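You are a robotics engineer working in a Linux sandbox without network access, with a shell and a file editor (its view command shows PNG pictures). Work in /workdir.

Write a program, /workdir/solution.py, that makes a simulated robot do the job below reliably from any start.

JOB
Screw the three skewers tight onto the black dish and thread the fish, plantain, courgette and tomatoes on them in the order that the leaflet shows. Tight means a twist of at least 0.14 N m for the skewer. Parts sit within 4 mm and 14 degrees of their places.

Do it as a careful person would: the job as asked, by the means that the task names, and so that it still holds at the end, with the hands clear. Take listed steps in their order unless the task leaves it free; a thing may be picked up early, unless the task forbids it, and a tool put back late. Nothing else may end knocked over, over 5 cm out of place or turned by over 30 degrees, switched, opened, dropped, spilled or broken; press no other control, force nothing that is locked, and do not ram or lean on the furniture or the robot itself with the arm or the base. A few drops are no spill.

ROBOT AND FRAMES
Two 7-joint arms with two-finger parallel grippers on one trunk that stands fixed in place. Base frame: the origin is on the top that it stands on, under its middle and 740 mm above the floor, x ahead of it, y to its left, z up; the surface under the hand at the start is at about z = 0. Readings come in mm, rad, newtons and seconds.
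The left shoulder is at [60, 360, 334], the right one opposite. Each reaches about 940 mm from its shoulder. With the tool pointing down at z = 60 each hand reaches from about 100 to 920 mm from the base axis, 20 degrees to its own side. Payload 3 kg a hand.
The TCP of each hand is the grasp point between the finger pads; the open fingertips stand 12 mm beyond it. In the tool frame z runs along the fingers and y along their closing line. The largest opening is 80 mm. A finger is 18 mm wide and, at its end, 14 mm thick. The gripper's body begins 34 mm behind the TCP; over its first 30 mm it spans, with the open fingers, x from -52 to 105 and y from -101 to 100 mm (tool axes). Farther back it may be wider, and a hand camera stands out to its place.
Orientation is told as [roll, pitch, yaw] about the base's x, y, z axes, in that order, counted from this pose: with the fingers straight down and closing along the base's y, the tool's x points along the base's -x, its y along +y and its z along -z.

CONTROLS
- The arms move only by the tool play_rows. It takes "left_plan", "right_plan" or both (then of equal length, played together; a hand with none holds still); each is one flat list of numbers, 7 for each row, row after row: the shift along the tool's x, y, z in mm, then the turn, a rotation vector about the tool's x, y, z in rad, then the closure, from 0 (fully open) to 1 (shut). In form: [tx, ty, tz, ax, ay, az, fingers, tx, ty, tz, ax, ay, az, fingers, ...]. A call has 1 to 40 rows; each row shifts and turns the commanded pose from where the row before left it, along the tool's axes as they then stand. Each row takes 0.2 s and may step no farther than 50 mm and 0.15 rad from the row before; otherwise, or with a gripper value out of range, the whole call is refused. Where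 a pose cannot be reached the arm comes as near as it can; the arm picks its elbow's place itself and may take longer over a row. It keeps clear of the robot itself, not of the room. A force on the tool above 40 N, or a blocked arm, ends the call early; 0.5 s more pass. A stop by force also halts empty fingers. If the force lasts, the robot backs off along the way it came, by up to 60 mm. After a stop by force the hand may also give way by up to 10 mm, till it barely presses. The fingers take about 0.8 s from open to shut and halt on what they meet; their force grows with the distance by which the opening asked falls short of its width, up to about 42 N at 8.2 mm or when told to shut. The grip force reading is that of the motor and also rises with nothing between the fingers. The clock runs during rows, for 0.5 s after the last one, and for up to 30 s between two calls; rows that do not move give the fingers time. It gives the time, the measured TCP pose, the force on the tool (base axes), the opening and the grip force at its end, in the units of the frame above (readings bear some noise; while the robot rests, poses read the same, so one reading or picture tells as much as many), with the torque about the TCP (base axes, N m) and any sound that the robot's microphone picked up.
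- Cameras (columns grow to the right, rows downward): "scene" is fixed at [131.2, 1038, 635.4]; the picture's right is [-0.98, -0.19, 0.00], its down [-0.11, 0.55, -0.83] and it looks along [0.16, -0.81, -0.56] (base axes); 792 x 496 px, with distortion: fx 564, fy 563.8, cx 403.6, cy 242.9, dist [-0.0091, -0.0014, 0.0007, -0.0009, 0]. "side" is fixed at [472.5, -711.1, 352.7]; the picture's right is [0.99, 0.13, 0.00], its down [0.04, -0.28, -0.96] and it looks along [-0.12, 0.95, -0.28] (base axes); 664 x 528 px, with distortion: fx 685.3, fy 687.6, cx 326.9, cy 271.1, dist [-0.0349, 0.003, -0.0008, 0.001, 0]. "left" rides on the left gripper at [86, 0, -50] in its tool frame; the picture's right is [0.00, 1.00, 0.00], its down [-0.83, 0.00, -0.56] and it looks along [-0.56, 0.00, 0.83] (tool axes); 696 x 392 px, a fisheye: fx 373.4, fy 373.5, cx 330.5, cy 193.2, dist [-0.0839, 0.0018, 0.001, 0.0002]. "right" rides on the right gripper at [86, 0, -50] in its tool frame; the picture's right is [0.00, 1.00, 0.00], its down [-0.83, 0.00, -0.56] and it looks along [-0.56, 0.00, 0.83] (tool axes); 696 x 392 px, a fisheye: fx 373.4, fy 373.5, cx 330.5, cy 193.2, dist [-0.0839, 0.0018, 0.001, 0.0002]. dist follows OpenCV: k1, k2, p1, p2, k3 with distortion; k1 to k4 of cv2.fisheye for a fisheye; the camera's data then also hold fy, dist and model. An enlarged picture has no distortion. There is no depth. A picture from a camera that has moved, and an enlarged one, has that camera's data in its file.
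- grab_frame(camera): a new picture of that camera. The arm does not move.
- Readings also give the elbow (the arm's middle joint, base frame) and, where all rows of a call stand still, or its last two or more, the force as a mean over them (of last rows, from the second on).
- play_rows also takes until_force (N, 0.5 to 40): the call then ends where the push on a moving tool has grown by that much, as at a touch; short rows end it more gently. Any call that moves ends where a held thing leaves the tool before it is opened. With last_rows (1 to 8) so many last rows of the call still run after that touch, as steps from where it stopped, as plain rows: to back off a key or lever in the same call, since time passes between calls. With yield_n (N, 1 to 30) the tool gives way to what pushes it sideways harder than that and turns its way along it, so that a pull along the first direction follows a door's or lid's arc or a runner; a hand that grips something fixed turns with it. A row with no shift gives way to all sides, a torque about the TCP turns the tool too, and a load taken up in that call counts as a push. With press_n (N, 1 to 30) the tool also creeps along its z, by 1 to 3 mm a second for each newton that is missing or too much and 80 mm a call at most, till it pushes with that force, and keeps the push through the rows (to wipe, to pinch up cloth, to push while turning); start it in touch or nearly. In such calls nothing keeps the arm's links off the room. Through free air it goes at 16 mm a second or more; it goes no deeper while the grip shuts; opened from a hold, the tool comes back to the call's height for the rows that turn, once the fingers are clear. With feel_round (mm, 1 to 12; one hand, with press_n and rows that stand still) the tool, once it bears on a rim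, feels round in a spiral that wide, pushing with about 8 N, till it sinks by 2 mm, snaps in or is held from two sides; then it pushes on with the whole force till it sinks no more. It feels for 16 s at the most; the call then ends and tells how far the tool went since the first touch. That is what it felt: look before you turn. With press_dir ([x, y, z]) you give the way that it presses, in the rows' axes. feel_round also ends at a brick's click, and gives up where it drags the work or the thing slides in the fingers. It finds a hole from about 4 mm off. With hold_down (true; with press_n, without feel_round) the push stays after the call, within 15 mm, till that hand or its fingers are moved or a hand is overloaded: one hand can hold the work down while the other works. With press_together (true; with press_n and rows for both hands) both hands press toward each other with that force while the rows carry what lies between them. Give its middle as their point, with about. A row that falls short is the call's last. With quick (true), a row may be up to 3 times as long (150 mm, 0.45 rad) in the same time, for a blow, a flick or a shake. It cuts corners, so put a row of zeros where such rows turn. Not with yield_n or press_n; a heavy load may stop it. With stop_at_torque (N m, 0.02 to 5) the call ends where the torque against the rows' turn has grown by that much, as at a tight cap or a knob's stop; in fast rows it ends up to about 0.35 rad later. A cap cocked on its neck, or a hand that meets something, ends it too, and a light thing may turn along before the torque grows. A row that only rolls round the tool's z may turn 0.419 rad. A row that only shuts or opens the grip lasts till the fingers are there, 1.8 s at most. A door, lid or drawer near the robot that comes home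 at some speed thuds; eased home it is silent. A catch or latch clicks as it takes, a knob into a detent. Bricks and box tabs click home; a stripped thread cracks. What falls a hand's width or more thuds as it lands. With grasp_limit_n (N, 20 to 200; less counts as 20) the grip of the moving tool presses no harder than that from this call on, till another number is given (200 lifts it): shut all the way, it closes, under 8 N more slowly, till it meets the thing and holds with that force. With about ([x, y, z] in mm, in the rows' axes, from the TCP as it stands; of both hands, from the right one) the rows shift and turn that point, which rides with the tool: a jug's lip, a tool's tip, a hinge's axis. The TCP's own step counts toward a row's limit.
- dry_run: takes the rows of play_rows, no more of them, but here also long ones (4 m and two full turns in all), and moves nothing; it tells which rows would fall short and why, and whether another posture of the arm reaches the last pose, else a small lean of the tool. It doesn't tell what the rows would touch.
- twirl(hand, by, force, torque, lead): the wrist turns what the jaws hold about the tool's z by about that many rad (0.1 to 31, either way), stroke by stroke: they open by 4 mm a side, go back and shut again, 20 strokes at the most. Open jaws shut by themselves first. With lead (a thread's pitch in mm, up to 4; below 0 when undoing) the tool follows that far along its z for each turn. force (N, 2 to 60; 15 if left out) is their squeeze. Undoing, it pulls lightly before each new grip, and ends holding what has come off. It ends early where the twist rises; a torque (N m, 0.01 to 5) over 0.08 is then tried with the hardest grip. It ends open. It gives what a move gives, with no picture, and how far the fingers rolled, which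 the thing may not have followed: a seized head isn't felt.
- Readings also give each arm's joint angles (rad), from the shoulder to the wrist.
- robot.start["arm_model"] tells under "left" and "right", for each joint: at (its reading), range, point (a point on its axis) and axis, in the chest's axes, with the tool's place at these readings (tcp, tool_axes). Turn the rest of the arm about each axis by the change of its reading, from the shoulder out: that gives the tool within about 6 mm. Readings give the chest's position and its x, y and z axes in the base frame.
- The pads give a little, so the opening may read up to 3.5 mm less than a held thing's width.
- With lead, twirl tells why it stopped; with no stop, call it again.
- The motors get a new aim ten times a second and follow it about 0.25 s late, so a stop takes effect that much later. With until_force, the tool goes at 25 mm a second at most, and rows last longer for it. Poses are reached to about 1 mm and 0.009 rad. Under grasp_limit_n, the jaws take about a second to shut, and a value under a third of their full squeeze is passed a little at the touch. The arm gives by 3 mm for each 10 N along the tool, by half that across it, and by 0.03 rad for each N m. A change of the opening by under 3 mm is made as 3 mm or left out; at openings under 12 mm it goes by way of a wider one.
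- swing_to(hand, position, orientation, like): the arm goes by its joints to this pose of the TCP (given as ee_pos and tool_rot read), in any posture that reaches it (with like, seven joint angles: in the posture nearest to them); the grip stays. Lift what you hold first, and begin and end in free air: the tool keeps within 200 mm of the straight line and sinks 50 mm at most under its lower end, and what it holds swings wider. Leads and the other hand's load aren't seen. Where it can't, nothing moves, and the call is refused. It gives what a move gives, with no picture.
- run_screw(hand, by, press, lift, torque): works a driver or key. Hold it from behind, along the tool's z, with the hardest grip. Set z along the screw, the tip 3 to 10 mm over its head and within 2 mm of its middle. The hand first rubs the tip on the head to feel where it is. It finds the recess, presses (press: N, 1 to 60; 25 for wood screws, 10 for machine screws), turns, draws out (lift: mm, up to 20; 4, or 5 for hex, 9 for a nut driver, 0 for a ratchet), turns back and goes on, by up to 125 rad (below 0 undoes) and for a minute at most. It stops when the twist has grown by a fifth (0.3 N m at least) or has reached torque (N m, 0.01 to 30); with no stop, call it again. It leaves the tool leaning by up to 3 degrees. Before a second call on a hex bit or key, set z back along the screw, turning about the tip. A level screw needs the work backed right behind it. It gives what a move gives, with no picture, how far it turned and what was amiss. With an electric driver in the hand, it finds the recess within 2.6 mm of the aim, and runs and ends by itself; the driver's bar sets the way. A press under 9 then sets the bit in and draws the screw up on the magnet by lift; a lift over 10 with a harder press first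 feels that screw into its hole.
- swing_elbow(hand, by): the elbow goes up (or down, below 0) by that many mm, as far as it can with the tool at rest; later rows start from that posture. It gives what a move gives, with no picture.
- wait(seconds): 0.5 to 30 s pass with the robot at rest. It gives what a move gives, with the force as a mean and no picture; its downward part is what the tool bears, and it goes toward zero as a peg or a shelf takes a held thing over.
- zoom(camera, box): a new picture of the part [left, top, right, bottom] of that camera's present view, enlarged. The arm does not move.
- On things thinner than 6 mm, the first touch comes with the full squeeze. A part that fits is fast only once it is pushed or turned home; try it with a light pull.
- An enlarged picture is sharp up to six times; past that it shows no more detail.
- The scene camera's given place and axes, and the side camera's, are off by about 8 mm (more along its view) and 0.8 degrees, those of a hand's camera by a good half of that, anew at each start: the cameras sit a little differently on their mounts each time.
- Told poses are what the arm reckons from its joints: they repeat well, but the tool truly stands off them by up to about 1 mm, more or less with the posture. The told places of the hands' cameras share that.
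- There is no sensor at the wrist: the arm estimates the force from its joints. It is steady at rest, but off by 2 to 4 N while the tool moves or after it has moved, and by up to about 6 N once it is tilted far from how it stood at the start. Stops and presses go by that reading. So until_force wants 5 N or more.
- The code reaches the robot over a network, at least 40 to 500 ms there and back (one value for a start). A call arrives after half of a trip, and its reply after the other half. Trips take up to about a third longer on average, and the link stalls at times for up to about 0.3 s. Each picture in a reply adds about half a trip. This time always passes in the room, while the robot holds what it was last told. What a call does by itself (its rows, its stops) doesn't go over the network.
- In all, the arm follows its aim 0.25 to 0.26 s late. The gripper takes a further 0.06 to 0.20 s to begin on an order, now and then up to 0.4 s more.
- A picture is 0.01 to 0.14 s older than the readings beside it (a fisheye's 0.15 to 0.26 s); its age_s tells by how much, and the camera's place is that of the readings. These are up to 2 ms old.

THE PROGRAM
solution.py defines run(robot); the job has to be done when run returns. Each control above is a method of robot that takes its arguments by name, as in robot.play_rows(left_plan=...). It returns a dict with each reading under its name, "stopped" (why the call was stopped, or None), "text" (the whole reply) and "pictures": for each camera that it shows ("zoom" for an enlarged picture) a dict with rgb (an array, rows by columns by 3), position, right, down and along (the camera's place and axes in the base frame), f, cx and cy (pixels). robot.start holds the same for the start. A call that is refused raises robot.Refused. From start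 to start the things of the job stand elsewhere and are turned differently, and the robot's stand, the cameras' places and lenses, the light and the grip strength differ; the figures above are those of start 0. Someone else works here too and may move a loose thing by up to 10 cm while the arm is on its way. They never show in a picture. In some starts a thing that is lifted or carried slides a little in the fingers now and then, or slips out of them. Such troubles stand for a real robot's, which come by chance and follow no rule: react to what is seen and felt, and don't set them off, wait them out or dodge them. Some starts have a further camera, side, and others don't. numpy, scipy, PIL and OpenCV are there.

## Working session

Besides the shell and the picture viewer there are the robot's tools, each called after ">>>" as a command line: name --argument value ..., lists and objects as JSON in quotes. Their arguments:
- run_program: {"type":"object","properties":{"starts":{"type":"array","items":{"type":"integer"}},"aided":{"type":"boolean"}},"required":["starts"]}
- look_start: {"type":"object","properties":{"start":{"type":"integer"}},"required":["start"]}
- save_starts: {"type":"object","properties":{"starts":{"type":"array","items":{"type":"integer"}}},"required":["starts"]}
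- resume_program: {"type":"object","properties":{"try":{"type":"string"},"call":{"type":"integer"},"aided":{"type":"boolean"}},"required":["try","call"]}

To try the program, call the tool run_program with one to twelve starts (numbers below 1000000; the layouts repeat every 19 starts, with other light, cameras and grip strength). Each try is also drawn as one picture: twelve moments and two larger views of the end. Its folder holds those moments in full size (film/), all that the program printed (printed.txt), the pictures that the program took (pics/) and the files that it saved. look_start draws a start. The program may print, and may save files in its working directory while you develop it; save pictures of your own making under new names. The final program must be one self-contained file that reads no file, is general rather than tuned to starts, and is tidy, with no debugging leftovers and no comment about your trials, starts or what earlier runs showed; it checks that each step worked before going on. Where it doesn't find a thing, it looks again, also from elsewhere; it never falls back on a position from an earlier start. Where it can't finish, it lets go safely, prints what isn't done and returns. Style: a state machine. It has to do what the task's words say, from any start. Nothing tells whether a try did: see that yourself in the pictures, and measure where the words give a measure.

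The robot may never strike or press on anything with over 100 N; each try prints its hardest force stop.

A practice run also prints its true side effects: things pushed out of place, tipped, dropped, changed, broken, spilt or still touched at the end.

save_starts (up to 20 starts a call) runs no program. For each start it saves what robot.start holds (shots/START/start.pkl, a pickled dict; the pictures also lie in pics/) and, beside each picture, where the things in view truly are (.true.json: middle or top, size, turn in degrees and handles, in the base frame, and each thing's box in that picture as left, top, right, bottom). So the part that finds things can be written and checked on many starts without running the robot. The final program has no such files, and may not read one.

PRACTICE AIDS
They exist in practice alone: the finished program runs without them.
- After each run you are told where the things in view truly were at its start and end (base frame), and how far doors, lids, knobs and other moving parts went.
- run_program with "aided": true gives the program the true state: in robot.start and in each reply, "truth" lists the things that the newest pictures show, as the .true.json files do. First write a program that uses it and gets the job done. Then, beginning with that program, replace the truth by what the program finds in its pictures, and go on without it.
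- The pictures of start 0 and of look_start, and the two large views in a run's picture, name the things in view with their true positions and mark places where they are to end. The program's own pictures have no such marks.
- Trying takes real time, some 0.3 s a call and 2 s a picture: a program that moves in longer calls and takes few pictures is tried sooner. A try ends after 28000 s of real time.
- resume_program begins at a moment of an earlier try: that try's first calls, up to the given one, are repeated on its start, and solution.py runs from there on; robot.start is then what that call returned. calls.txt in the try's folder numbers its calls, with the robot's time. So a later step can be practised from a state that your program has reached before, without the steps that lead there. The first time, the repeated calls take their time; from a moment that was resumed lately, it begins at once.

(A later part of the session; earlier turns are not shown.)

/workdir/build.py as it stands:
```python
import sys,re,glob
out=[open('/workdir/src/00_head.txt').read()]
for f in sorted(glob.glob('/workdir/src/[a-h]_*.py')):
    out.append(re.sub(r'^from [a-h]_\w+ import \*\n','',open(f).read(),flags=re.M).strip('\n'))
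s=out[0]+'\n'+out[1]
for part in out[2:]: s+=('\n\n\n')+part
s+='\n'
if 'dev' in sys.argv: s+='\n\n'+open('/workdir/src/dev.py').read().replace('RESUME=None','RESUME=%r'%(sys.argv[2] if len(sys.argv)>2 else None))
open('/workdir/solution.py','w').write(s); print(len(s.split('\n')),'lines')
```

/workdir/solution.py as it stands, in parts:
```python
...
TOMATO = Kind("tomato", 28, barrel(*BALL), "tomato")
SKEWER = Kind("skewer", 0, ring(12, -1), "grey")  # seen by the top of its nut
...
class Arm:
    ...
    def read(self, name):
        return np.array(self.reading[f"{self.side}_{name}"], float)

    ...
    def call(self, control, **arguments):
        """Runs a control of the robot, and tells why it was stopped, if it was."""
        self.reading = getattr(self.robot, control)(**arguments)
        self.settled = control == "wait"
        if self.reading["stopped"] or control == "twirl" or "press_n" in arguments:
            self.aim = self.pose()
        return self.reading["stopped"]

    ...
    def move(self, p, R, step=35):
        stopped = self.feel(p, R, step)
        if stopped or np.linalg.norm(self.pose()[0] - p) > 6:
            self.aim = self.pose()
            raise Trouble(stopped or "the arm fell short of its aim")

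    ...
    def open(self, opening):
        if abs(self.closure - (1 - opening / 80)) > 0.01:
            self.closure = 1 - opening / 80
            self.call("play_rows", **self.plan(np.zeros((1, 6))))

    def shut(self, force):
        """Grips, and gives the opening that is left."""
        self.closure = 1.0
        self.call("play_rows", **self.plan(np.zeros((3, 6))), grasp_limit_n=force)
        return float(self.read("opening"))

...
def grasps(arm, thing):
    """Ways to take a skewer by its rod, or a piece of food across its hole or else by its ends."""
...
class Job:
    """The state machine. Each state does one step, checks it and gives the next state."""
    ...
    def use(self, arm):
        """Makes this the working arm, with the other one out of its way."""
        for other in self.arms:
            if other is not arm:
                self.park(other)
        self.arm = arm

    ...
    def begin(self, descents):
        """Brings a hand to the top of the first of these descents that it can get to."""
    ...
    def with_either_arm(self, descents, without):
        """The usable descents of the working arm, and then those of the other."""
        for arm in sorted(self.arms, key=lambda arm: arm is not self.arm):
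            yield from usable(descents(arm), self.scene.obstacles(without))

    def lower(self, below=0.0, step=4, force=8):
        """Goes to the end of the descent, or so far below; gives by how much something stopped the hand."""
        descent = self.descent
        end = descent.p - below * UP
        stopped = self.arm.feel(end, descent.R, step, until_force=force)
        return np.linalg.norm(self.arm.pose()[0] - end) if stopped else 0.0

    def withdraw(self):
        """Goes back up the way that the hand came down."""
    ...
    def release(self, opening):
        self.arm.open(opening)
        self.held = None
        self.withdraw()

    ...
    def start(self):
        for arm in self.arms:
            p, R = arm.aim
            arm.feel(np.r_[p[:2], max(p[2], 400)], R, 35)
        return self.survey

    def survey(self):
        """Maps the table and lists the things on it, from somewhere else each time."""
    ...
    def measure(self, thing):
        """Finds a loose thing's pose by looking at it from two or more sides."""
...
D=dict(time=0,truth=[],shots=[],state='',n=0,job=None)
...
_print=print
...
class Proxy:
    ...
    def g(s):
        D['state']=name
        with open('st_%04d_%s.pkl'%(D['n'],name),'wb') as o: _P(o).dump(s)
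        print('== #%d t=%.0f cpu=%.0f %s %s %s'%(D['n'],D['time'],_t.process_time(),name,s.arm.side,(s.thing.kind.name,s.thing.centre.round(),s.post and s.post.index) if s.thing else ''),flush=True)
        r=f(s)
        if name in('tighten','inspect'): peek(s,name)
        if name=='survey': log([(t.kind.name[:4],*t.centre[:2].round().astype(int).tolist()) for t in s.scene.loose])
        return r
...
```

```bash
cd /workdir && sed -n 75,240p src/d_things.py; tmp/f 045_start48 0 900 | grep -A32 "locate.*'tomato', \[18" | cut -c1-140 | head -70
```

```text
    labels, areas, _ = patches(view.masks["grey"] & view.open, 3)
    rims = ndimage.grey_dilation(labels, 3) * (labels == 0)
    bordering = 1 + np.flatnonzero(ndimage.mean(flesh, rims, 1 + np.arange(len(areas))) > 0.2)
    skin = ndimage.binary_dilation(np.isin(labels, bordering))
    return mask | skin if kind is FISH else mask & ~skin


def lumps(patch, scale, kind):
    """The middles of the things of this kind that a patch can be, where up to three may touch."""
    thinnest = {SKEWER: 8, TOMATO: 5}.get(kind, 12)
    labels, areas, _ = patches(patch if kind is SKEWER else ndimage.binary_fill_holes(patch), thinnest * scale)
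    for label, area in enumerate(areas / scale**2, 1):
        pixels = np.float32(np.argwhere(labels == label)[:, ::-1])
        for count in (n for n in (1, 2, 3) if (190 if n == 1 else 1.3 * kind.reach**2) < area / n < 5 * kind.reach**2):
            rounds = cv2.TERM_CRITERIA_MAX_ITER, 20, 0
            _, nearest, middles = cv2.kmeans(pixels, count, None, rounds, 3, cv2.KMEANS_PP_CENTERS)
            if np.linalg.norm(pixels - middles[nearest[:, 0]], axis=1).max() < (kind.reach + 7) * scale:
                yield from middles
                break


class Glimpse:
    """What one view shows of a piece: its outline, its cut face and its hole."""

    def __init__(self, view, kind, near, within=9):
        self.view, self.kind, self.sight = view, kind, unit(near - view.eye)
        scale = view.scale(near)
        inside = view.circle(near, kind.reach + within) & view.open
        trusted = cv2.erode(inside.astype(np.uint8), disc(5)) > 0
        if kind in DIMMEST and inside.any():
            light = view.rgb[..., 0] * (view.masks[kind.name] & inside)
            inside &= light > DIMMEST[kind] * np.percentile(light[inside], 95)
        seed = patches(view.masks[kind.seed] & inside, 2.5 * scale)[0] > 0
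        labels = patches(view.masks[kind.name] & inside, 1.5 * scale)[0]
        patch = solid(np.isin(labels, labels[seed & (labels > 0)]), 7 * scale)
        self.outline = Outline(view, patch, trusted)
        self.found = patch.sum() > (120 if kind is SKEWER else 250) * scale**2 and len(self.outline.pixels) > 40
        self.face = self.hole = None
        if not self.found:
            return
        if kind in (FISH, TOMATO):
            self.hole = self.find_hole(patch, scale)
        elif kind.face is not None and seed.sum() > 300 * scale**2:
            self.face = Outline(view, solid(seed, 7 * scale), trusted)

    def find_hole(self, patch, scale):
        red = cv2.GaussianBlur(self.view.rgb[..., 0].astype(np.float32), (0, 0), 0.6 * scale)
        lid = cv2.morphologyEx(red * patch, cv2.MORPH_CLOSE, np.ones((int(11 * scale) // 2 * 2 + 1,) * 2))
        depth = (1 - red / (lid + 1)) * cv2.erode(patch.astype(np.uint8), disc(3 * scale))
        if depth.max() < 0.4:
            return None
        labels = ndimage.label(depth > 0.7 * depth.max())[0]
        pixel = ndimage.center_of_mass(labels == labels.flat[depth.argmax()])[::-1]
        return self.view.axes @ self.view.local_rays(pixel)[0]

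    def misfit(self, centre, axes):
        kind, sight = self.kind, self.view.eye - centre
        errors = [self.outline.misfit(kind.body @ axes.T + centre)]
        side = 1 if sight @ axes[:, 2] > 0 else -1
        if self.face:
            errors.append(self.face.misfit(ring(kind.face, side * kind.height / 2) @ axes.T + centre))
        if self.hole is not None:
            mouth = side * (kind.height / 2 - 3) * axes[:, 2]
            errors.append(np.repeat(np.cross(mouth - sight, self.hole) * 0.4, 12))
        return np.concatenate(errors)


def crossing(lines):
    """The point nearest to some lines, each given by a point and a direction."""
    across = [np.eye(3) - np.outer(way, way) for _, way in lines]
    return np.linalg.solve(sum(across), sum(a @ point for a, (point, _) in zip(across, lines)))


def adjusted(glimpses, centre, axes, shifts, turns=()):
    """The pose that fits best, and how well, given the ways in which it may be shifted and turned and how far."""
    if not all(glimpse.found for glimpse in glimpses):
        return centre, axes, 0.0
    ways = np.array([np.r_[shift, 0, 0, 0] for shift in shifts] + [np.r_[0, 0, 0, way] for way in turns])

    def pose(x):
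        change = x @ ways
        return centre + change[:3], from_rotvec(change[3:]) @ axes

    def misfit(x):
        return np.concatenate([glimpse.misfit(*pose(x)) for glimpse in glimpses])

    x = fit(misfit, np.zeros(len(ways)), np.ones(len(ways)))
    return *pose(x), agreement(misfit(x))


def fit_piece(glimpses):
    """A piece's centre and axes from two or more glimpses, and how well they agree."""
    kind = glimpses[0].kind
    middle = crossing([(g.view.eye, g.view.axes @ g.outline.facing[:, 2]) for g in glimpses])
    spins = np.arange(4) * np.pi / 2 / kind.corners if kind.corners else [0]
    tilts = [(0, 0)] + [(tilt, way) for tilt in (0.45, 1.0, np.pi / 2) for way in AROUND[::4]]
    trials = [turn("z", way) @ turn("y", tilt) @ turn("z", spin) for tilt, way in tilts for spin in spins]
    trials.sort(key=lambda axes: sum(np.log1p((g.misfit(middle, axes) / 2) ** 2).sum() for g in glimpses))
    fits = [adjusted(glimpses, middle, axes, 5 * np.eye(3), 0.3 * np.eye(3)) for axes in trials[:4]]
    centre, axes, quality = max(fits, key=lambda found: found[2])
    return centre, axes if axes[2, 2] > 0 else axes @ turn("y", np.pi), quality


def rod_showing(view, nuts, ways):
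    """For each guess of a nut's middle and its rod's way: how much of the rod shows as a thin grey stripe."""
    points = nuts[:, None] + ways[:, None] * np.linspace(24, 128, 14)[:, None]
    aside = np.cross(ways, nuts - view.eye)
    aside = 5.5 * aside[:, None] / np.linalg.norm(aside, axis=1)[:, None, None]
    colours = np.log(cv2.GaussianBlur(view.rgb.astype(np.float32), (0, 0), 1) + 10) * view.open[..., None]
    left, middle, right = (
        cv2.remap(colours, np.float32(view.pixels(points + side * aside)).reshape(len(nuts), -1, 2), None, 1)
        for side in (-1, 0, 1)
    )
    stripe = np.clip(((middle - left) * (middle - right)).sum(axis=2), 0, None) ** 0.5
    metal = view.sample(view.masks["metal"], points).reshape(stripe.shape)
    return (np.tanh(stripe / 0.3) * (0.3 + 0.7 * metal)).mean(axis=1)


def fit_lying(views, nut):
    """The pose of a skewer that lies with its nut near a point, and how well its rod shows there."""
    random = np.random.default_rng(0)
    guesses = random.normal([*nut, 0, -0.05], [2, 2, 2, 9, 0.15], (12000, 5))
    for _ in range(7):
        yaw, pitch = guesses[:, 3:].T
        ways = np.column_stack([np.cos(yaw) * np.cos(pitch), np.sin(yaw) * np.cos(pitch), np.sin(pitch)])
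        showing = np.array([rod_showing(view, guesses[:, :3], ways) for view in views])
        best = np.argsort(((guesses[:, :3] - nut) ** 2).sum(axis=1) / 800 - showing.mean(axis=0))[:20]
        found, quality = guesses[best[0]], showing[:, best[0]].min()
        guesses = np.repeat(guesses[best], 60, axis=0) + random.normal(0, [0.6, 0.6, 0.6, 0.006, 0.012], (1200, 5))
    axes = turn("z", found[3]) @ turn("y", np.pi / 2 - found[4])
    return found[:3] + NUT_HEIGHT / 2 * axes[:, 2], axes, quality


def fit_skewer(glimpses):
    """The pose of a skewer that stands or lies, and how well the glimpses agree."""
    nut = crossing([(g.view.eye, g.sight) for g in glimpses])
    standing = adjusted(glimpses, nut, np.eye(3), 5 * np.eye(3))
    views = [g.view.wide for g in glimpses]
    if standing[2] > 0.55 or rod_showing(views[-1], nut[None], UP[None]) > 0.6:
        return standing
    return fit_lying(views, nut - 6 * UP)  # what shows of a lying nut is its lit upper side


def skin_sides(views, centre, axes):
    """A fish chunk's axes, turned in each way that may bring its skin to its own -y."""
    side = np.array([(x, -16.8, z) for x in np.linspace(-9, 9, 7) for z in np.linspace(-7, 7, 5)])
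    unseen = []
    for turned in (axes @ turn("z", angle) for angle in AROUND[::10]):
        facing = [-turned[:, 1] @ unit(view.eye - centre + 17 * turned[:, 1]) for view in views]
        view = views[np.argmax(facing)]
        if max(facing) < 0.2:
            unseen.append(turned)
        elif view.sample(view.masks["flesh"], centre + side @ turned.T).mean() < 0.4:
            return [turned]
    return unseen or [axes]


def knurl(view, near):
    """The phases of a nut's teeth, in each sixth of some circles round its rim."""
    centre = adjusted([Glimpse(view, SKEWER, near)], near, np.eye(3), 2 * np.eye(3)[:2])[0]
    angles = np.linspace(0, 2 * np.pi, 10 * TEETH, endpoint=False)
    rim = np.column_stack([np.cos(angles), np.sin(angles), 0 * angles])
    u, v = view.pixels([centre - UP + radius * rim for radius in np.linspace(11, 12.6, 9)]).T
    light = ndimage.map_coordinates(view.rgb[..., 1].astype(float), [v, u], order=1).reshape(9, -1)
    return np.angle((light * np.exp(1j * TEETH * angles)).reshape(9, 6, -1).sum(axis=2))
== #747 t=1232 locate right 'tomato', [182, -404, 18], 0
 fit 2 [180.7 -403.3 14.7] tilt 0 yaw -36 q 0.91 || err [0.7 0.7 0.7] tilt 0 yaw -114.0
== #756 t=1241 pick right 'tomato', [181, -403, 14], 0
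 descent right [188 -404 20] yaw -6 lean 48 roll 0 [-0 , -0 , 9.5], [0.74, -0 , -0.67]
 pick tomato [179.8 -403.3 14 ] d [-0.7 -0.1 0 ] tilt 0 yaw -36 q 0.93 || err [-0.2 0.7 -0 ] tilt 0 yaw -114.0
 eased 5 31.80 31.7 1.8
== #770 t=1264 carry right 'tomato', [180, -403, 14], 0
carry: the tomato has slipped out of the fingers
== #772 t=1265 recover right 'tomato', [180, -403, 14], 0
== #775 t=1268 inspect right 'tomato', [180, -403, 14], 0
 inspect tomato [308.7 -96 113.5] d [0 0 0] tilt 0 yaw -5 q 0.00 || err [-74.3 8 46.5] tilt 0 yaw 4.0
 inspect tomato [308.7 -96 113.5] d [0 0 0] tilt 0 yaw -5 q 0.00 || err [-74.3 8 46.5] tilt 0 yaw 4.0
 inspect tomato [308.7 -96 113.5] d [0 0 0] tilt 0 yaw -5 q 0.00 || err [-74.3 8 46.5] tilt 0 yaw 4.0
inspect: the tomato is not on its post
 TRUTH inspect [[307.0, -96.0, 70.0], -3.0, 0, [307.0, -97.0, 91.0], -103.0, 0, [308.0, -97.0, 47.0], 61.0, 0, [308.0, -97.0, 91.0], -39.0, 
== #787 t=1277 survey right 'tomato', [180, -403, 14], 0
 POSTURE [-0.8 -0.02 0.32 1.82 -0.13 2.05 -0.2 ] [-0.48 -0.01 0 1.82 -0.13 2.06 -0.19]
 ['toma', 182, -403]
== #815 t=1316 locate right 'tomato', [182, -403, 18], 0
 fit 2 [180.8 -402.5 15.1] tilt 0 yaw -36 q 0.92 || err [0.8 0.5 1.1] tilt 0 yaw -115.0
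== #823 t=1324 pick right 'tomato', [181, -402, 14], 0
 descent right [188 -403 20] yaw -6 lean 48 roll 0 [-0 , 0 , 9.5], [0.74, -0 , -0.67]
 pick tomato [179.6 -402.5 14 ] d [-0.9 -0.2 0 ] tilt 0 yaw -36 q 0.92 || err [-0.4 0.5 -0 ] tilt 0 yaw -115.0
 eased 7 31.10 30.0 3.9
== #839 t=1350 carry right 'tomato', [180, -402, 14], 0
 descent right [307 -91 134] yaw 114 lean 48 roll -0 [0.3, 0 , 9.8], [0.74, -0 , -0.67]
== #841 t=1353 align right 'tomato', [180, -402, 14], 0
== #847 t=1358 thread right 'tomato', [180, -402, 14], 0
 slide -1.9 grip 30.0 3.7 err [-0.1 0.6 -1.2] tilt 5 yaw 2.0
 #852 {'uf': 6} [306.3, -90.4, 172.7] op 29.9 4.2 
 depth 10.6 off [-0.5 0.1] 
 slide -1.6 grip 29.9 3.5 err [-0.7 0.7 -0.6] tilt 5 yaw 2.0
 #855 {'uf': 6} [305.8, -90.3, 160.4] op 30.0 3.9 TOUCH6
 depth 22.9 off [-1 0.2] STOP
== #858 t=1372 inspect right 'tomato', [180, -402, 14], 0
 inspect tomato [308.7 -98 116.7] d [-1.1 -0.7 3.2] tilt 0 yaw -6 q 0.99 || err [-0.3 -1 3.7] tilt 0 yaw 0.0
 TRUTH inspect [[307.0, -96.0, 70.0], -3.0, 0, [309.0, -97.0, 113.0], 0.0, 0, [307.0, -96.0, 91.0], -103.0, 0, [308.0, -97.0, 47.0], 61.0, 0
== #862 t=1373 finish right 
== #863 t=1378 report right 
```

```bash
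cd /workdir && cat > tmp/e11.py <<'EOF'
def run(robot):
    D['robot']=robot=Proxy(robot); job=Job(robot); D['job']=job; job.start(); job.survey()
    for th in list(job.scene.loose):
        if th.kind in(SKEWER,TOMATO): continue
        try:
            job.thing=th; job.post=None; job.use(job.arms[int(th.centre[1]<0)]); job.measure(th)
            if not job.begin(job.with_either_arm(lambda arm:grasps(arm,th),th)): continue
            arm=job.arm; g=job.descent; arm.move(g.ready,g.R); job.lower(step=5); o=[]
            for f in (20,20,25,30,36,200,20):
                arm.shut(f); arm.call('wait',seconds=1); o.append('%.1f/%.0f'%(arm.read('opening'),arm.read('gripper_force'))); arm.open(g.opening)
            _print(th.kind.name,*o); job.release(g.opening)
        except Trouble as t: _print(t); job.withdraw()
EOF
python build.py dev && cat tmp/e11.py >> solution.py
```

```text
2106 lines
```

>>> run_program --starts '[48,44,40]' --aided true

```text
start 48: the program ran to its end; ended at 632 s after 410 calls; force stops 0; side effects: grill fish1 broken; grill fish2 broken; picture: runs/048_start48/film.png
truly, at the start (base frame, mm): skewer dish middle [395.0, -107.0, 15.0], turned -5.0 degrees; plantain slice middle [433.0, 270.0, 11.0], turned -128.0 degrees; fish chunk middle [267.0, 65.0, 25.0], turned 20.0 degrees; courgette slice middle [384.0, -233.0, 9.0], turned -13.0 degrees; cherry tomato middle [180.0, -404.0, 14.0], turned -114.0 degrees; courgette slice middle [469.0, -494.0, 9.0], turned 125.0 degrees; cherry tomato middle [503.0, -328.0, 14.0], turned 168.0 degrees; plantain slice middle [254.0, 312.0, 11.0], turned -109.0 degrees; fish chunk middle [433.0, 179.0, 25.0], turned -146.0 degrees; fish chunk middle [343.0, 120.0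, 25.0], turned 11.0 degrees; courgette slice middle [525.0, -266.0, 9.0], turned -112.0 degrees; cherry tomato middle [367.0, -535.0, 14.0], turned -133.0 degrees; plantain slice middle [193.0, 238.0, 11.0], turned -166.0 degrees; skewer middle [241.0, -455.0, 85.0], turned -90.0 degrees; skewer middle [316.0, -456.0, 85.0], turned -90.0 degrees; skewer middle [391.0, -456.0, 85.0], turned -90.0 degrees
truly, at the end (base frame, mm): skewer dish middle [395.0, -107.0, 15.0], turned -5.0 degrees; plantain slice middle [433.0, 270.0, 11.0], turned -127.0 degrees; fish chunk middle [313.0, 97.0, 25.0], turned 21.0 degrees; courgette slice middle [385.0, -234.0, 9.0], turned -11.0 degrees; cherry tomato middle [180.0, -404.0, 14.0], turned -114.0 degrees; courgette slice middle [470.0, -494.0, 9.0], turned 118.0 degrees; cherry tomato middle [503.0, -328.0, 14.0], turned 168.0 degrees; plantain slice middle [255.0, 313.0, 11.0], turned -110.0 degrees; fish chunk middle [434.0, 179.0, 25.0], turned -151.0 degrees; fish chunk middle [343.0, 119.0, 25.0], turned 6.0 degrees; courgette slice middle [525.0, -267.0, 9.0], turned -113.0 degrees; cherry tomato middle [367.0, -535.0, 14.0], turned -133.0 degrees; plantain slice middle [193.0, 238.0, 11.0], turned -166.0 degrees; skewer middle [241.0, -455.0, 85.0], turned -90.0 degrees; skewer middle [316.0, -456.0, 85.0], turned -90.0 degrees; skewer middle [391.0, -456.0, 85.0], turned -90.0 degrees
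fish 30.2/18 29.6/19 28.3/21 26.8/23 20.5/35 20.3/35 20.5/20
fish 31.2/20 31.1/20 30.6/19 29.1/25 25.0/35 25.0/35 25.2/20
courgette 38.4/19 38.4/19 38.1/21 37.7/26 36.0/35 35.9/35 36.8/18
fish 0.0/2 0.0/16 0.0/5 0.8/0 0.0/27 0.0/26 0.0/25
plantain 40.0/20 40.0/20 40.0/21 39.9/27 39.6/35 39.6/35 40.0/20
courgette 39.6/19 39.6/18 39.6/20 38.9/26 37.3/31 35.5/33 36.4/18
plantain 39.6/20 39.6/20 39.6/22 39.4/27 39.3/35 39.3/34 39.6/20
plantain 39.9/20 39.9/20 39.8/23 39.6/26 39.4/35 39.4/35 39.8/20
courgette 41.0/18 40.8/20 40.8/19 40.4/26 39.6/34 39.6/34 40.7/19

start 44: the program ran to its end; ended at 630 s after 383 calls; force stops 0; side effects: grill fish0 broken; grill fish1 broken; grill fish2 broken; picture: runs/048_start44/film.png
truly, at the start (base frame, mm): skewer dish middle [278.0, -83.0, 15.0], turned 177.0 degrees; plantain slice middle [417.0, 225.0, 23.0], turned -132.0 degrees; fish chunk middle [468.0, 39.0, 25.0], turned -69.0 degrees; courgette slice middle [519.0, -301.0, 9.0], turned 133.0 degrees; cherry tomato middle [233.0, -215.0, 14.0], turned 10.0 degrees; courgette slice middle [440.0, -214.0, 9.0], turned 68.0 degrees; cherry tomato middle [386.0, -516.0, 14.0], turned 58.0 degrees; plantain slice middle [527.0, -83.0, 11.0], turned 78.0 degrees; fish chunk middle [197.0, 50.0, 13.0], turned 9.0 degrees; fish chunk middle [188.0, 225.0, 13.0], turned -12.0 degrees; courgette slice middle [218.0, -485.0, 15.0], turned 12.0 degrees; cherry tomato middle [381.0, -370.0, 26.0], turned 104.0 degrees; plantain slice middle [203.0, 157.0, 11.0], turned 32.0 degrees; skewer middle [280.0, -445.0, 85.0], turned -90.0 degrees; skewer middle [355.0, -445.0, 85.0], turned -90.0 degrees; skewer middle [430.0, -445.0, 85.0], turned -90.0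 degrees
truly, at the end (base frame, mm): skewer dish middle [278.0, -83.0, 15.0], turned 177.0 degrees; plantain slice middle [416.0, 225.0, 23.0], turned -133.0 degrees; fish chunk middle [468.0, 40.0, 25.0], turned -70.0 degrees; courgette slice middle [519.0, -301.0, 9.0], turned 131.0 degrees; cherry tomato middle [233.0, -215.0, 14.0], turned 10.0 degrees; courgette slice middle [440.0, -213.0, 9.0], turned 68.0 degrees; cherry tomato middle [386.0, -516.0, 14.0], turned 58.0 degrees; plantain slice middle [527.0, -83.0, 11.0], turned 78.0 degrees; fish chunk middle [195.0, 50.0, 13.0], turned 9.0 degrees; fish chunk middle [187.0, 226.0, 13.0], turned -35.0 degrees; courgette slice middle [218.0, -485.0, 15.0], turned 12.0 degrees; cherry tomato middle [381.0, -370.0, 26.0], turned 104.0 degrees; plantain slice middle [202.0, 156.0, 11.0], turned 29.0 degrees; skewer middle [280.0, -445.0, 85.0], turned -90.0 degrees; skewer middle [355.0, -445.0, 85.0], turned -90.0 degrees; skewer middle [430.0, -445.0, 85.0], turned -90.0 degrees
fish 31.2/20 31.2/20 30.8/23 29.8/25 28.6/28 23.6/43 24.4/19
plantain 37.6/21 37.6/21 37.6/22 37.4/25 37.2/34 37.2/42 37.6/21
plantain 40.4/21 40.4/16 40.2/24 40.2/26 40.0/33 39.8/42 40.2/21
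courgette 38.6/20 38.8/19 38.4/24 38.0/28 37.8/32 37.6/42 38.8/19
fish 31.2/20 31.2/20 30.4/22 29.6/25 28.4/29 23.2/44 24.0/18
plantain 38.4/21 38.4/21 38.2/23 38.2/25 38.0/34 37.8/43 38.2/20
courgette 40.2/18 40.2/18 39.8/24 39.6/27 39.2/32 38.8/42 40.0/18
fish 37.2/18 37.0/20 36.2/23 35.0/25 33.0/29 22.8/43 23.6/20

start 40: the program ran to its end; ended at 653 s after 378 calls; force stops 0; side effects: none; picture: runs/048_start40/film.png
truly, at the start (base frame, mm): skewer dish middle [355.0, -92.0, 15.0], turned -89.0 degrees; plantain slice middle [459.0, 296.0, 11.0], turned 58.0 degrees; fish chunk middle [329.0, 205.0, 25.0], turned -153.0 degrees; courgette slice middle [427.0, -544.0, 9.0], turned 116.0 degrees; cherry tomato middle [487.0, -375.0, 26.0], turned 80.0 degrees; courgette slice middle [186.0, -401.0, 9.0], turned -113.0 degrees; cherry tomato middle [498.0, -488.0, 14.0], turned -172.0 degrees; plantain slice middle [526.0, -137.0, 11.0], turned 52.0 degrees; fish chunk middle [481.0, 37.0, 17.0], turned 20.0 degrees; fish chunk middle [456.0, -81.0, 13.0], turned 154.0 degrees; courgette slice middle [227.0, -103.0, 9.0], turned 160.0 degrees; cherry tomato middle [503.0, -230.0, 14.0], turned 117.0 degrees; plantain slice middle [228.0, -18.0, 11.0], turned -52.0 degrees; skewer middle [285.0, -455.0, 85.0], turned -99.0 degrees; skewer middle [359.0, -467.0, 85.0], turned -99.0 degrees; skewer middle [433.0, -479.0, 85.0], turned -99.0 degrees
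truly, at the end (base frame, mm): skewer dish middle [355.0, -92.0, 15.0], turned -89.0 degrees; plantain slice middle [458.0, 297.0, 11.0], turned 58.0 degrees; fish chunk middle [328.0, 205.0, 25.0], turned -153.0 degrees; courgette slice middle [429.0, -616.0, 9.0], turned 118.0 degrees; cherry tomato middle [487.0, -375.0, 26.0], turned 80.0 degrees; courgette slice middle [186.0, -401.0, 9.0], turned -113.0 degrees; cherry tomato middle [498.0, -488.0, 14.0], turned -172.0 degrees; plantain slice middle [526.0, -138.0, 11.0], turned 51.0 degrees; fish chunk middle [481.0, 38.0, 17.0], turned 21.0 degrees; fish chunk middle [456.0, -81.0, 13.0], turned 153.0 degrees; courgette slice middle [227.0, -103.0, 9.0], turned 161.0 degrees; cherry tomato middle [503.0, -230.0, 14.0], turned 117.0 degrees; plantain slice middle [228.0, -18.0, 11.0], turned -51.0 degrees; skewer middle [285.0, -455.0, 85.0], turned -99.0 degrees; skewer middle [359.0, -467.0, 85.0], turned -99.0 degrees; skewer middle [433.0, -479.0, 85.0], turned -99.0 degrees
fish 31.0/19 31.0/19 30.6/25 30.6/25 30.6/25 30.6/24 30.9/19
fish 31.0/19 31.0/18 29.3/25 29.3/25 29.3/25 29.3/24 29.6/19
fish 23.0/20 23.0/20 21.9/25 21.9/25 21.9/25 21.9/25 22.1/20
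plantain 38.9/19 38.9/19 38.7/24 38.7/25 38.7/25 38.7/25 38.9/18
plantain 38.6/20 38.6/19 38.2/25 38.2/25 38.2/25 38.2/25 38.6/18
courgette 41.4/18 41.4/18 41.0/25 40.8/25 40.8/24 40.8/25 41.3/19
plantain 40.0/18 40.0/20 39.8/25 39.8/25 39.8/25 39.8/25 40.0/18
courgette 0.0/20 0.0/20 0.0/20 0.0/18 0.0/19 0.0/20 0.0/20
```

```bash
cd /workdir/tmp && cat sh.py | head -40; cat ../src/c_colour.py; python sh.py 3 520 045_start48:395-420:zoom
```

```text
import sys; sys.path.insert(0,'/workdir/tmp'); sys.path.insert(0,'/workdir/src')
from zm import sheet
from h_job import *
import pickle,glob
np.set_printoptions(suppress=True,precision=2,linewidth=200)
KN={k.name:k for k in (*KINDS,SKEWER)}
def shots(r): return pickle.load(open(r+'/shots.pkl','rb'))
def mk(s):
    pic=dict(s['pic']); pic['rgb']=cv2.imdecode(pic['png'],1)
    v=View(pic,s['R'],s['mount'],s['T']); padded=finger_boxes(s['opening'])+[[-3],[3]]
    v.open=~np.any([v.cover(s['p']+b@s['R'].T) for b in corners(padded)],axis=0); return v
def iszoom(s): return s['pic'].get('model')!='fisheye'
def draw(g,c,A):
    im=g.view.rgb.copy(); im[~g.view.open]//=2; k=max(1,int(g.view.scale(c)/2.5))
    for o,col in((g.outline,(255,0,255)),(g.face,(0,255,255))):
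        if o:
            for u in o.pixels: cv2.circle(im,tuple(int(a) for a in u),k,col,-1)
    if g.hole is not None: cv2.circle(im,tuple(int(a) for a in g.view.pixels(g.view.eye+g.hole*100)[0]),2*k,(0,255,255),-1)
    cv2.polylines(im,[cv2.convexHull(np.int32(g.view.pixels(g.kind.body@A.T+c)))],True,(255,255,0),max(1,k-1))
    return im
if __name__=='__main__':
    # sh.py cols width run:state[:zoom|frame] or run:n0-n1 ...
    ims=[];lab=[]
    for a in sys.argv[3:]:
        r,sel,*k=a.split(':')
        for s in shots(glob.glob('/workdir/runs/'+r)[0]):
            ok=s['state']==sel if sel[0].isalpha() else int(sel.split('-')[0])<=s['n']<=int(sel.split('-')[-1])
            if ok and (not k or iszoom(s)==(k[0]=='zoom')): ims.append(mk(s).rgb); lab.append('%s #%d %s'%(r,s['n'],s['state']))
    sheet(ims[:36],int(sys.argv[1]),int(sys.argv[2]),'/workdir/tmp/a.png',lab)
from a_base import *


def solid(mask, slit):
    """A mask without its holes, and without slits as narrow as given."""
    closed = cv2.morphologyEx(mask.astype(np.uint8), cv2.MORPH_CLOSE, np.ones((int(slit) // 2 * 2 + 1,) * 2))
    return ndimage.binary_fill_holes(closed)


def table_colour(rgb):
    """The mean colour of the green table in a wide picture."""
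    r, g, b = pixels = rgb[::3, ::3].reshape(-1, 3).T.astype(float)
    return np.median(pixels[:, (g > 1.08 * r) & (g > 1.03 * b) & (g > 50)], axis=1)


def materials(rgb, table):
    """A mask for each material, and each pixel's lack of green, from colours balanced so that the table is grey."""
    colour = cv2.GaussianBlur(rgb.astype(np.float32), (0, 0), 0.8) / np.float32(table) + 0.02
    light = colour.sum(axis=2)
    red, blue = (colour[..., 0] - colour[..., 1]) / light, colour[..., 2] / light
    light = light / np.percentile(light[::4, ::4], 75)
    lit, glaring = light > 0.12, rgb[..., :2].min(axis=2) > 235
    orange = lit & (red > 0.09) & (red < 0.33) & (blue < 0.26) & (blue < 0.37 - 0.6 * red)
    olive = lit & (blue < 0.22) & (blue < 0.31 - 0.87 * red)
    pale = (red > 0.03) & (red < 0.09) & (blue > 0.21) & (blue < 0.305 + 0.03 * glaring) & (light > 0.6)
    pink = lit & (red > 0.04) & (red < 0.3) & (blue > 0.281 - 0.2 * red) & (blue < 0.4)
    neutral = (red > 0.03) & (red < 0.14) & (abs(blue - 0.335) < 0.065)
    tomato = lit & (red > 0.3) & (blue > 0.26 - 0.45 * red)
    grey = neutral & (red < 0.11) & (blue > 0.275 + 0.3 * red) & (light > 0.5)
    return {
        "table": lit & (abs(red) < 0.03) & (abs(blue - 0.325) < 0.035),
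        "blue": lit & (blue > 0.42),
        "black": neutral & (light < 0.5) | (light < 0.18),
        "grey": grey & (red > 0.04),
        "metal": neutral & (light > 0.3),
        "orange": orange & ~olive,
        "slice": orange & ~olive,
        "pale": pale,
        "flesh": pink & (red > 0.075),
        "pink": pink & (red > 0.1) & (light > 0.45) & ~solid(tomato, 15),
        "tomato": tomato,
        "plantain": orange | lit & (red > 0) & (red < 0.33) & (blue < 0.26),
        "courgette": pale | lit & (red < 0.1) & (blue < 0.285 - 0.2 * red),
        "fish": pink,
        "skewer": grey,
    }, red + blue
```

```bash
cd /workdir && wc -l src/* && ls runs | tail -8 && cat src/h_job.py
```

```text
      5 src/00_head.txt
      0 src/__pycache__
     88 src/a_base.py
     46 src/c_colour.py
    103 src/c_view.py
    239 src/d_things.py
    122 src/dev.py
    175 src/e_arm.py
    380 src/f_scene.py
    296 src/g_plan.py
    653 src/h_job.py
   2107 totalwc: src/__pycache__: Is a directory
```

```bash
cd /workdir && ls runs | tail -8; sed -n 1,330p src/h_job.py
```

```text
045_start51
045_start61
045_start64
046_start48
047_start48
048_start40
048_start44
048_start48
from g_plan import *

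# The leaflet's three skewers, from the one farthest from the dish's tab, each from the bottom up.
RECIPES = (
    (PLANTAIN, FISH, COURGETTE, TOMATO),
    (COURGETTE, TOMATO, PLANTAIN, FISH),
    (FISH, COURGETTE, TOMATO, PLANTAIN),
)
MOST_TROUBLES = 14
NUT_GRIP = 32  # N; from 12 N on, the fingers slip round the nut only at a twist above 0.14 N m
THREAD_ANGLE = 19.6  # a little more than the thread's three turns
MOST_ASKEW = np.radians(9)
SURVEY_POSES = ((480, 403, 42), (480, 420, 12), (160, 420, 12), (160, 403, 42))  # y, x, lean
CALIBRATION_POSES = (  # yaw from the arm's own direction, lean, sideways shift
    (0, 34, 130),
    (0, 34, -130),
    (0, 5, 0),
    (90, 15, 0),
    (150, 5, 0),
    (-90, 15, 0),
    (-150, 5, 0),
    (60, 45, 0),
    (-60, 45, 0),
    (0, 55, 0),
    (0, 45, 70),
)


class Job:
    """The state machine. Each state does one step, checks it and gives the next state."""

    def __init__(self, robot):
        self.robot = robot
        self.arms = [Arm(robot, "left"), Arm(robot, "right")]
        for arm, other in (self.arms, self.arms[::-1]):
            arm.bounds = robot_bounds(other)
        self.scene = Scene(RECIPES)
        self.post = self.thing = self.held = self.descent = None
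        self.lifted = False
        self.surveys = self.troubles = self.misses = 0

    def run(self, state):
        while state:
            try:
                state = state()
            except (Trouble, self.robot.Refused) as trouble:
                print(f"{state.__name__}: {trouble}")
                self.troubles += 1
                state = self.recover if self.troubles < MOST_TROUBLES + 6 else self.report

    # Getting about

    def use(self, arm):
        """Makes this the working arm, with the other one out of its way."""
        for other in self.arms:
            if other is not arm:
                self.park(other)
        self.arm = arm

    def park(self, arm):
        if not arm.parked:
            self.arm = arm
            if not any(self.go(*pose) for pose in arm.parking):
                raise Trouble(f"the {arm.side} arm has no way aside")
            arm.parked = True

    def go(self, p, R):
        """Brings the working hand to a pose in free air; False where there is no way."""
        arm, boxes = self.arm, hand_boxes(80)
        goal = arm.joints.posture(p, R)
        if goal is None:
            return False
        if self.held:
            load = self.held.balls()[:, :3]
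            boxes = np.r_[boxes, [[load.min(axis=0) - 5, load.max(axis=0) + 5]]]
        arm.rise(cruise(self.held))
        for stops in routes(arm, self.scene.obstacles(self.held and self.thing), goal, boxes):
            if all(arm.swing(*arm.joints.forward(q)[:2], q) for q in stops[:-1]):
                return arm.swing(p, R, goal)
        return False

    def begin(self, descents):
        """Brings a hand to the top of the first of these descents that it can get to."""
        tried = []
        for descent in (descent for descent in descents if tried.count(descent.arm) < 8):
            arm = descent.arm
            self.use(arm)
            if not self.held:
                arm.open(descent.opening)
            if self.go(descent.top, descent.R) and arm.can_pass([descent.ready, descent.p]):
                self.descent = descent
                return True
            tried.append(arm)
        return False

    def with_either_arm(self, descents, without):
        """The usable descents of the working arm, and then those of the other."""
        for arm in sorted(self.arms, key=lambda arm: arm is not self.arm):
            yield from usable(descents(arm), self.scene.obstacles(without))

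    def lower(self, below=0.0, step=4, force=8):
        """Goes to the end of the descent, or so far below; gives by how much something stopped the hand."""
        descent = self.descent
        end = descent.p - below * UP
        stopped = self.arm.feel(end, descent.R, step, until_force=force)
        return np.linalg.norm(self.arm.pose()[0] - end) if stopped else 0.0

    def withdraw(self):
        """Goes back up the way that the hand came down."""
        arm, descent = self.arm, self.descent
        if descent and arm.aim[0][2] < descent.ready[2] - 2:
            way = unit(descent.ready - descent.p)
            arm.move(arm.aim[0] + way * (descent.ready[2] - arm.aim[0][2]) / way[2], arm.aim[1], 12)
        self.descent = None
        arm.rise(cruise(self.held))

    def release(self, opening):
        self.arm.open(opening)
        self.held = None
        self.withdraw()

    def holds(self, held):
        """Whether the fingers have such a thing; a tomato may lie between them with next to no force."""
        arm, breadth = self.arm, held.breadth()
        if held.kind is TOMATO and arm.read("gripper_force") < 0.8:
            return arm.read("opening") < 35 and Glimpse(arm.picture(), TOMATO, arm.pose()[0]).found
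        return arm.read("gripper_force") > 0.7 and 0.7 * breadth - 1 < arm.read("opening") < breadth + 7

    def held_pose(self):
        p, R = self.arm.pose()
        return p + R @ self.held.centre, R @ self.held.axes

    def look(self, target, earlier, wish=None):
        """A wide view of the target, along another sight than the earlier ones."""
        for p, R in look_poses(self.arm, around(self.scene.obstacles(), target, 250), target, earlier, wish):
            if self.go(p, R):
                earlier.append(R @ CAMERA_SIGHT)
                return self.arm.picture()
        raise Trouble("there is no place to look from")

    def check_dish(self, view):
        """Measures the dish anew; False where it is not as it was, and had to be looked for."""
        scene, swell = self.scene, self.arm.swell
        hiding = [post.balls(scene.dish) for post in scene.posts]
        if self.held:
            hiding.append(Thing(self.held.kind, *self.held_pose()).balls())
        dish, quality = scene.dish.refitted([view.without(hiding)], swell, 10)
        if quality > 0.4 and np.linalg.norm(dish.stud(0, 0) - scene.dish.stud(0, 0)) < 8:
            scene.dish = dish
            return True
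        self.withdraw()
        self.troubles += 0.5
        sights, views = [], []
        for _ in range(4):
            views.append(self.look(dish.stud(1, 15), sights))
            dish, quality = (scene.find_dish(views, swell) or dish).refitted(views, swell, 10)
            if quality > 0.5 and len(views) > 1:
                scene.dish = dish
                return False
        raise Trouble("the dish is not to be seen")

    # States: getting to know the table

    def start(self):
        for arm in self.arms:
            p, R = arm.aim
            arm.feel(np.r_[p[:2], max(p[2], 400)], R, 35)
        return self.survey

    def survey(self):
        """Maps the table and lists the things on it, from somewhere else each time."""
        if self.troubles >= MOST_TROUBLES:
            return self.finish
        scene, views = self.scene, {}
        aside = (0, 1, -1)[self.surveys % 3]
        self.surveys += 1
        self.thing = None
        for arm in sorted(self.arms, key=lambda arm: arm is not self.arm):
            self.use(arm)
            arm.open(80)
            poses = [([x, arm.outward * y + 90 * aside, 430.0], np.radians(lean)) for y, x, lean in SURVEY_POSES]
            views[arm] = [arm.picture() for p, lean in poses if self.go(np.array(p), hand_axes(0.3 * aside, lean))]
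        every = [view for some in views.values() for view in some]
        scene.map_table(every)
        dish = scene.find_dish(every)
        if dish is None:
            raise Trouble("the dish is not to be seen")
        scene.dish = dish
        for arm in sorted(self.arms, key=lambda arm: arm is not self.arm):
            if not arm.mount.any():
                self.calibrate(arm, views[arm])
        scene.map_table(every)
        scene.find_things(every)
        return self.choose

    def calibrate(self, arm, surveyed):
        """Measures how a hand's camera sits on its mount, from the dish's outline in many views."""
        self.use(arm)
        dish, views = self.scene.dish, []
        target = dish.stud(1, 15)
        ahead = np.arctan2(*(target - arm.joints.shoulder)[1::-1])
        for yaw, lean, shift in CALIBRATION_POSES:
            R = hand_axes(ahead + np.radians(yaw), np.radians(lean))
            if len(views) < 6 and self.go(viewpoint(target, R, shift), R):
                views.append(arm.picture())
        near = [view for view in surveyed if np.linalg.norm((view.eye - target)[:2]) < 330]
        outlines = [outline for outline in (dish.outline(view, 28) for view in views + near) if len(outline.pixels) > 100]

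        def misfit(x):
            for outline in outlines:
                outline.view.place(x[3:9])
            return np.concatenate([Dish(*x[:3]).misfit(outline, x[9]) for outline in outlines])

        if len(outlines) < 4:
            raise Trouble("too few views show the dish")
        spread = [10, 10, 0.1, 3, 3, 3, 0.005, 0.005, 0.005, 0.3]
        either_way = [np.r_[dish.numbers + [0, 0, half_turn], np.zeros(6), -0.6] for half_turn in (0, np.pi)]
        x = max((fit(misfit, start, spread) for start in either_way), key=lambda x: agreement(misfit(x)))
        if agreement(misfit(x)) < 0.65:
            raise Trouble("the views of the dish do not agree")
        self.scene.dish, arm.mount, arm.swell = Dish(*x[:3]), x[3:9], x[9]
        for view in surveyed:
            view.place(arm.mount)

    def choose(self):
        """Picks the next step: first the skewers, then the food layer by layer."""
        posts = self.scene.posts
        layer = min(post.threaded for post in posts)
        self.thing, self.lifted, self.misses = None, False, 0
        self.post = self.next_post()
        if layer == len(RECIPES[0]) or self.troubles >= MOST_TROUBLES:
            return self.finish
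        if not any(post.has_skewer for post in posts):
            for thing in filter(self.cornered, self.scene.loose):
                self.use(self.arms[int(thing.centre[1] < 0)])
                return self.move_aside(thing)
        if self.post is None:
            wanted = [(post, post.recipe[layer]) for post in posts if post.threaded == layer]
        elif self.post.has_skewer:
            return self.tighten if self.post.screwed else self.screw
        else:
            wanted = [(self.post, SKEWER)]
        things = [(post, thing) for post, kind in wanted for thing in self.scene.loose if thing.kind is kind]
        if not things:
            raise Trouble(f"no {wanted[0][1].name} is to be seen")
        arm, self.post, self.thing = min(((arm, *pair) for arm in self.arms for pair in things), key=self.effort)
        self.use(arm)
        return self.locate

    def cornered(self, thing):
        """Whether the finished skewers would bar the way to a piece that has not been tried yet."""
        scene = self.scene
        studs = [scene.dish.stud(post.index, 0) for post in scene.posts]
        if thing.kind is SKEWER or thing.failures or distance.cdist(studs, [thing.centre]).min() > 230:
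            return False
        obstacles = np.vstack([scene.furniture, scene.dish.balls(), *(column(*stud[:2], 145, 21) for stud in studs)])
        piece = Thing(thing.kind, [*thing.centre[:2], scene.ground(thing.centre) + thing.kind.height / 2], np.eye(3))
        return not any(any(usable(grasps(arm, piece), obstacles)) for arm in self.arms)

    def move_aside(self, thing):
        self.post, self.thing = None, thing
        thing.failures += 0.5
        return self.locate

    def next_post(self):
        """The post to work on, in an order that leaves a way to every nut; if it can be, the middle one first."""
        posts = [post for post in self.scene.posts if not post.tight]
        posts.sort(key=lambda post: (not post.has_skewer, post.index != 1))
        if len(posts) > 1 and not posts[0].has_skewer:
            for order in itertools.permutations(posts):
                if all(self.nut_in_reach(post, order[:i]) for i, post in enumerate(order)):
                    return order[0]
        return posts[0] if posts else None

    def nut_in_reach(self, post, standing):
        dish = self.scene.dish
        skewers = [Thing(SKEWER, dish.stud(other.index, NUT_TOP)).balls() for other in standing]
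        obstacles = np.vstack([self.scene.obstacles(post), *skewers])
        return any(any(usable(nut_grasps(arm, dish, post), obstacles)) for arm in self.arms)

    def effort(self, option):
        arm, post, thing = option
        places = np.array([thing.centre, self.scene.dish.stud(post.index, 0)])
        reach = np.linalg.norm((places - arm.joints.shoulder)[:, :2], axis=1)
        strain = np.maximum(350 - reach, 0) / 150 + np.maximum(reach - 620, 0) / 60
        in_the_way = np.linalg.norm(thing.centre - self.scene.dish.stud(1, 0)) < 140
        return strain.sum() + 0.5 * (arm is not self.arm) + thing.failures - 2 * in_the_way

    # States: fetching a thing

    def locate(self):
        if self.troubles >= MOST_TROUBLES:
            return self.finish
        self.measure(self.thing)
        return self.pick

    def measure(self, thing):
        """Finds a loose thing's pose by looking at it from two or more sides."""
        glimpses, sights, wish = [], [], None
        self.arm.open(80)
        for _ in range(6):
            wide, before = self.look(thing.centre, sights, wish), thing.centre
            place = self.scene.follow(wide).get(thing, thing.centre)
            if thing.centre is not before:
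                glimpses = []
            glimpse = self.scene.glimpse(self.arm.enlarged(wide, place, 45), thing, place, 12)
            glimpses += [glimpse] * int(glimpse.found)
            if len(sights) > len(glimpses) + 2:
                break
            if len(glimpses) < 2:
                continue
            centre, axes, quality = self.scene.resting_pose(glimpses)
            if quality < 0.55:
                glimpses = glimpses[-1:]
                continue
            turned = skin_sides([g.view for g in glimpses], centre, axes) if thing.kind is FISH else [axes]
            thing.centre, thing.axes = centre, turned[0]
            if len(turned) == 1 or len(glimpses) > 3:
                return
            wish = unit(sum(-axes[:, 1] * [1, 1, 0] for axes in turned[:2]) + 0.01 * turned[0][:, 1] * [-1, -1, 0])
        self.scene.unconfirmed.append(thing)
        raise Trouble(f"the {thing.kind.name} is not where it was")

    def to_post(self, arm, held):
        """The usable descents that bring a held thing onto its post; one that is only moved aside has no post."""
        descents = deliveries(arm, held, self.scene.dish, self.post) if self.post else []
        return usable(descents, self.scene.obstacles(self.post, self.thing))

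    def to_stand(self, arm, held):
```

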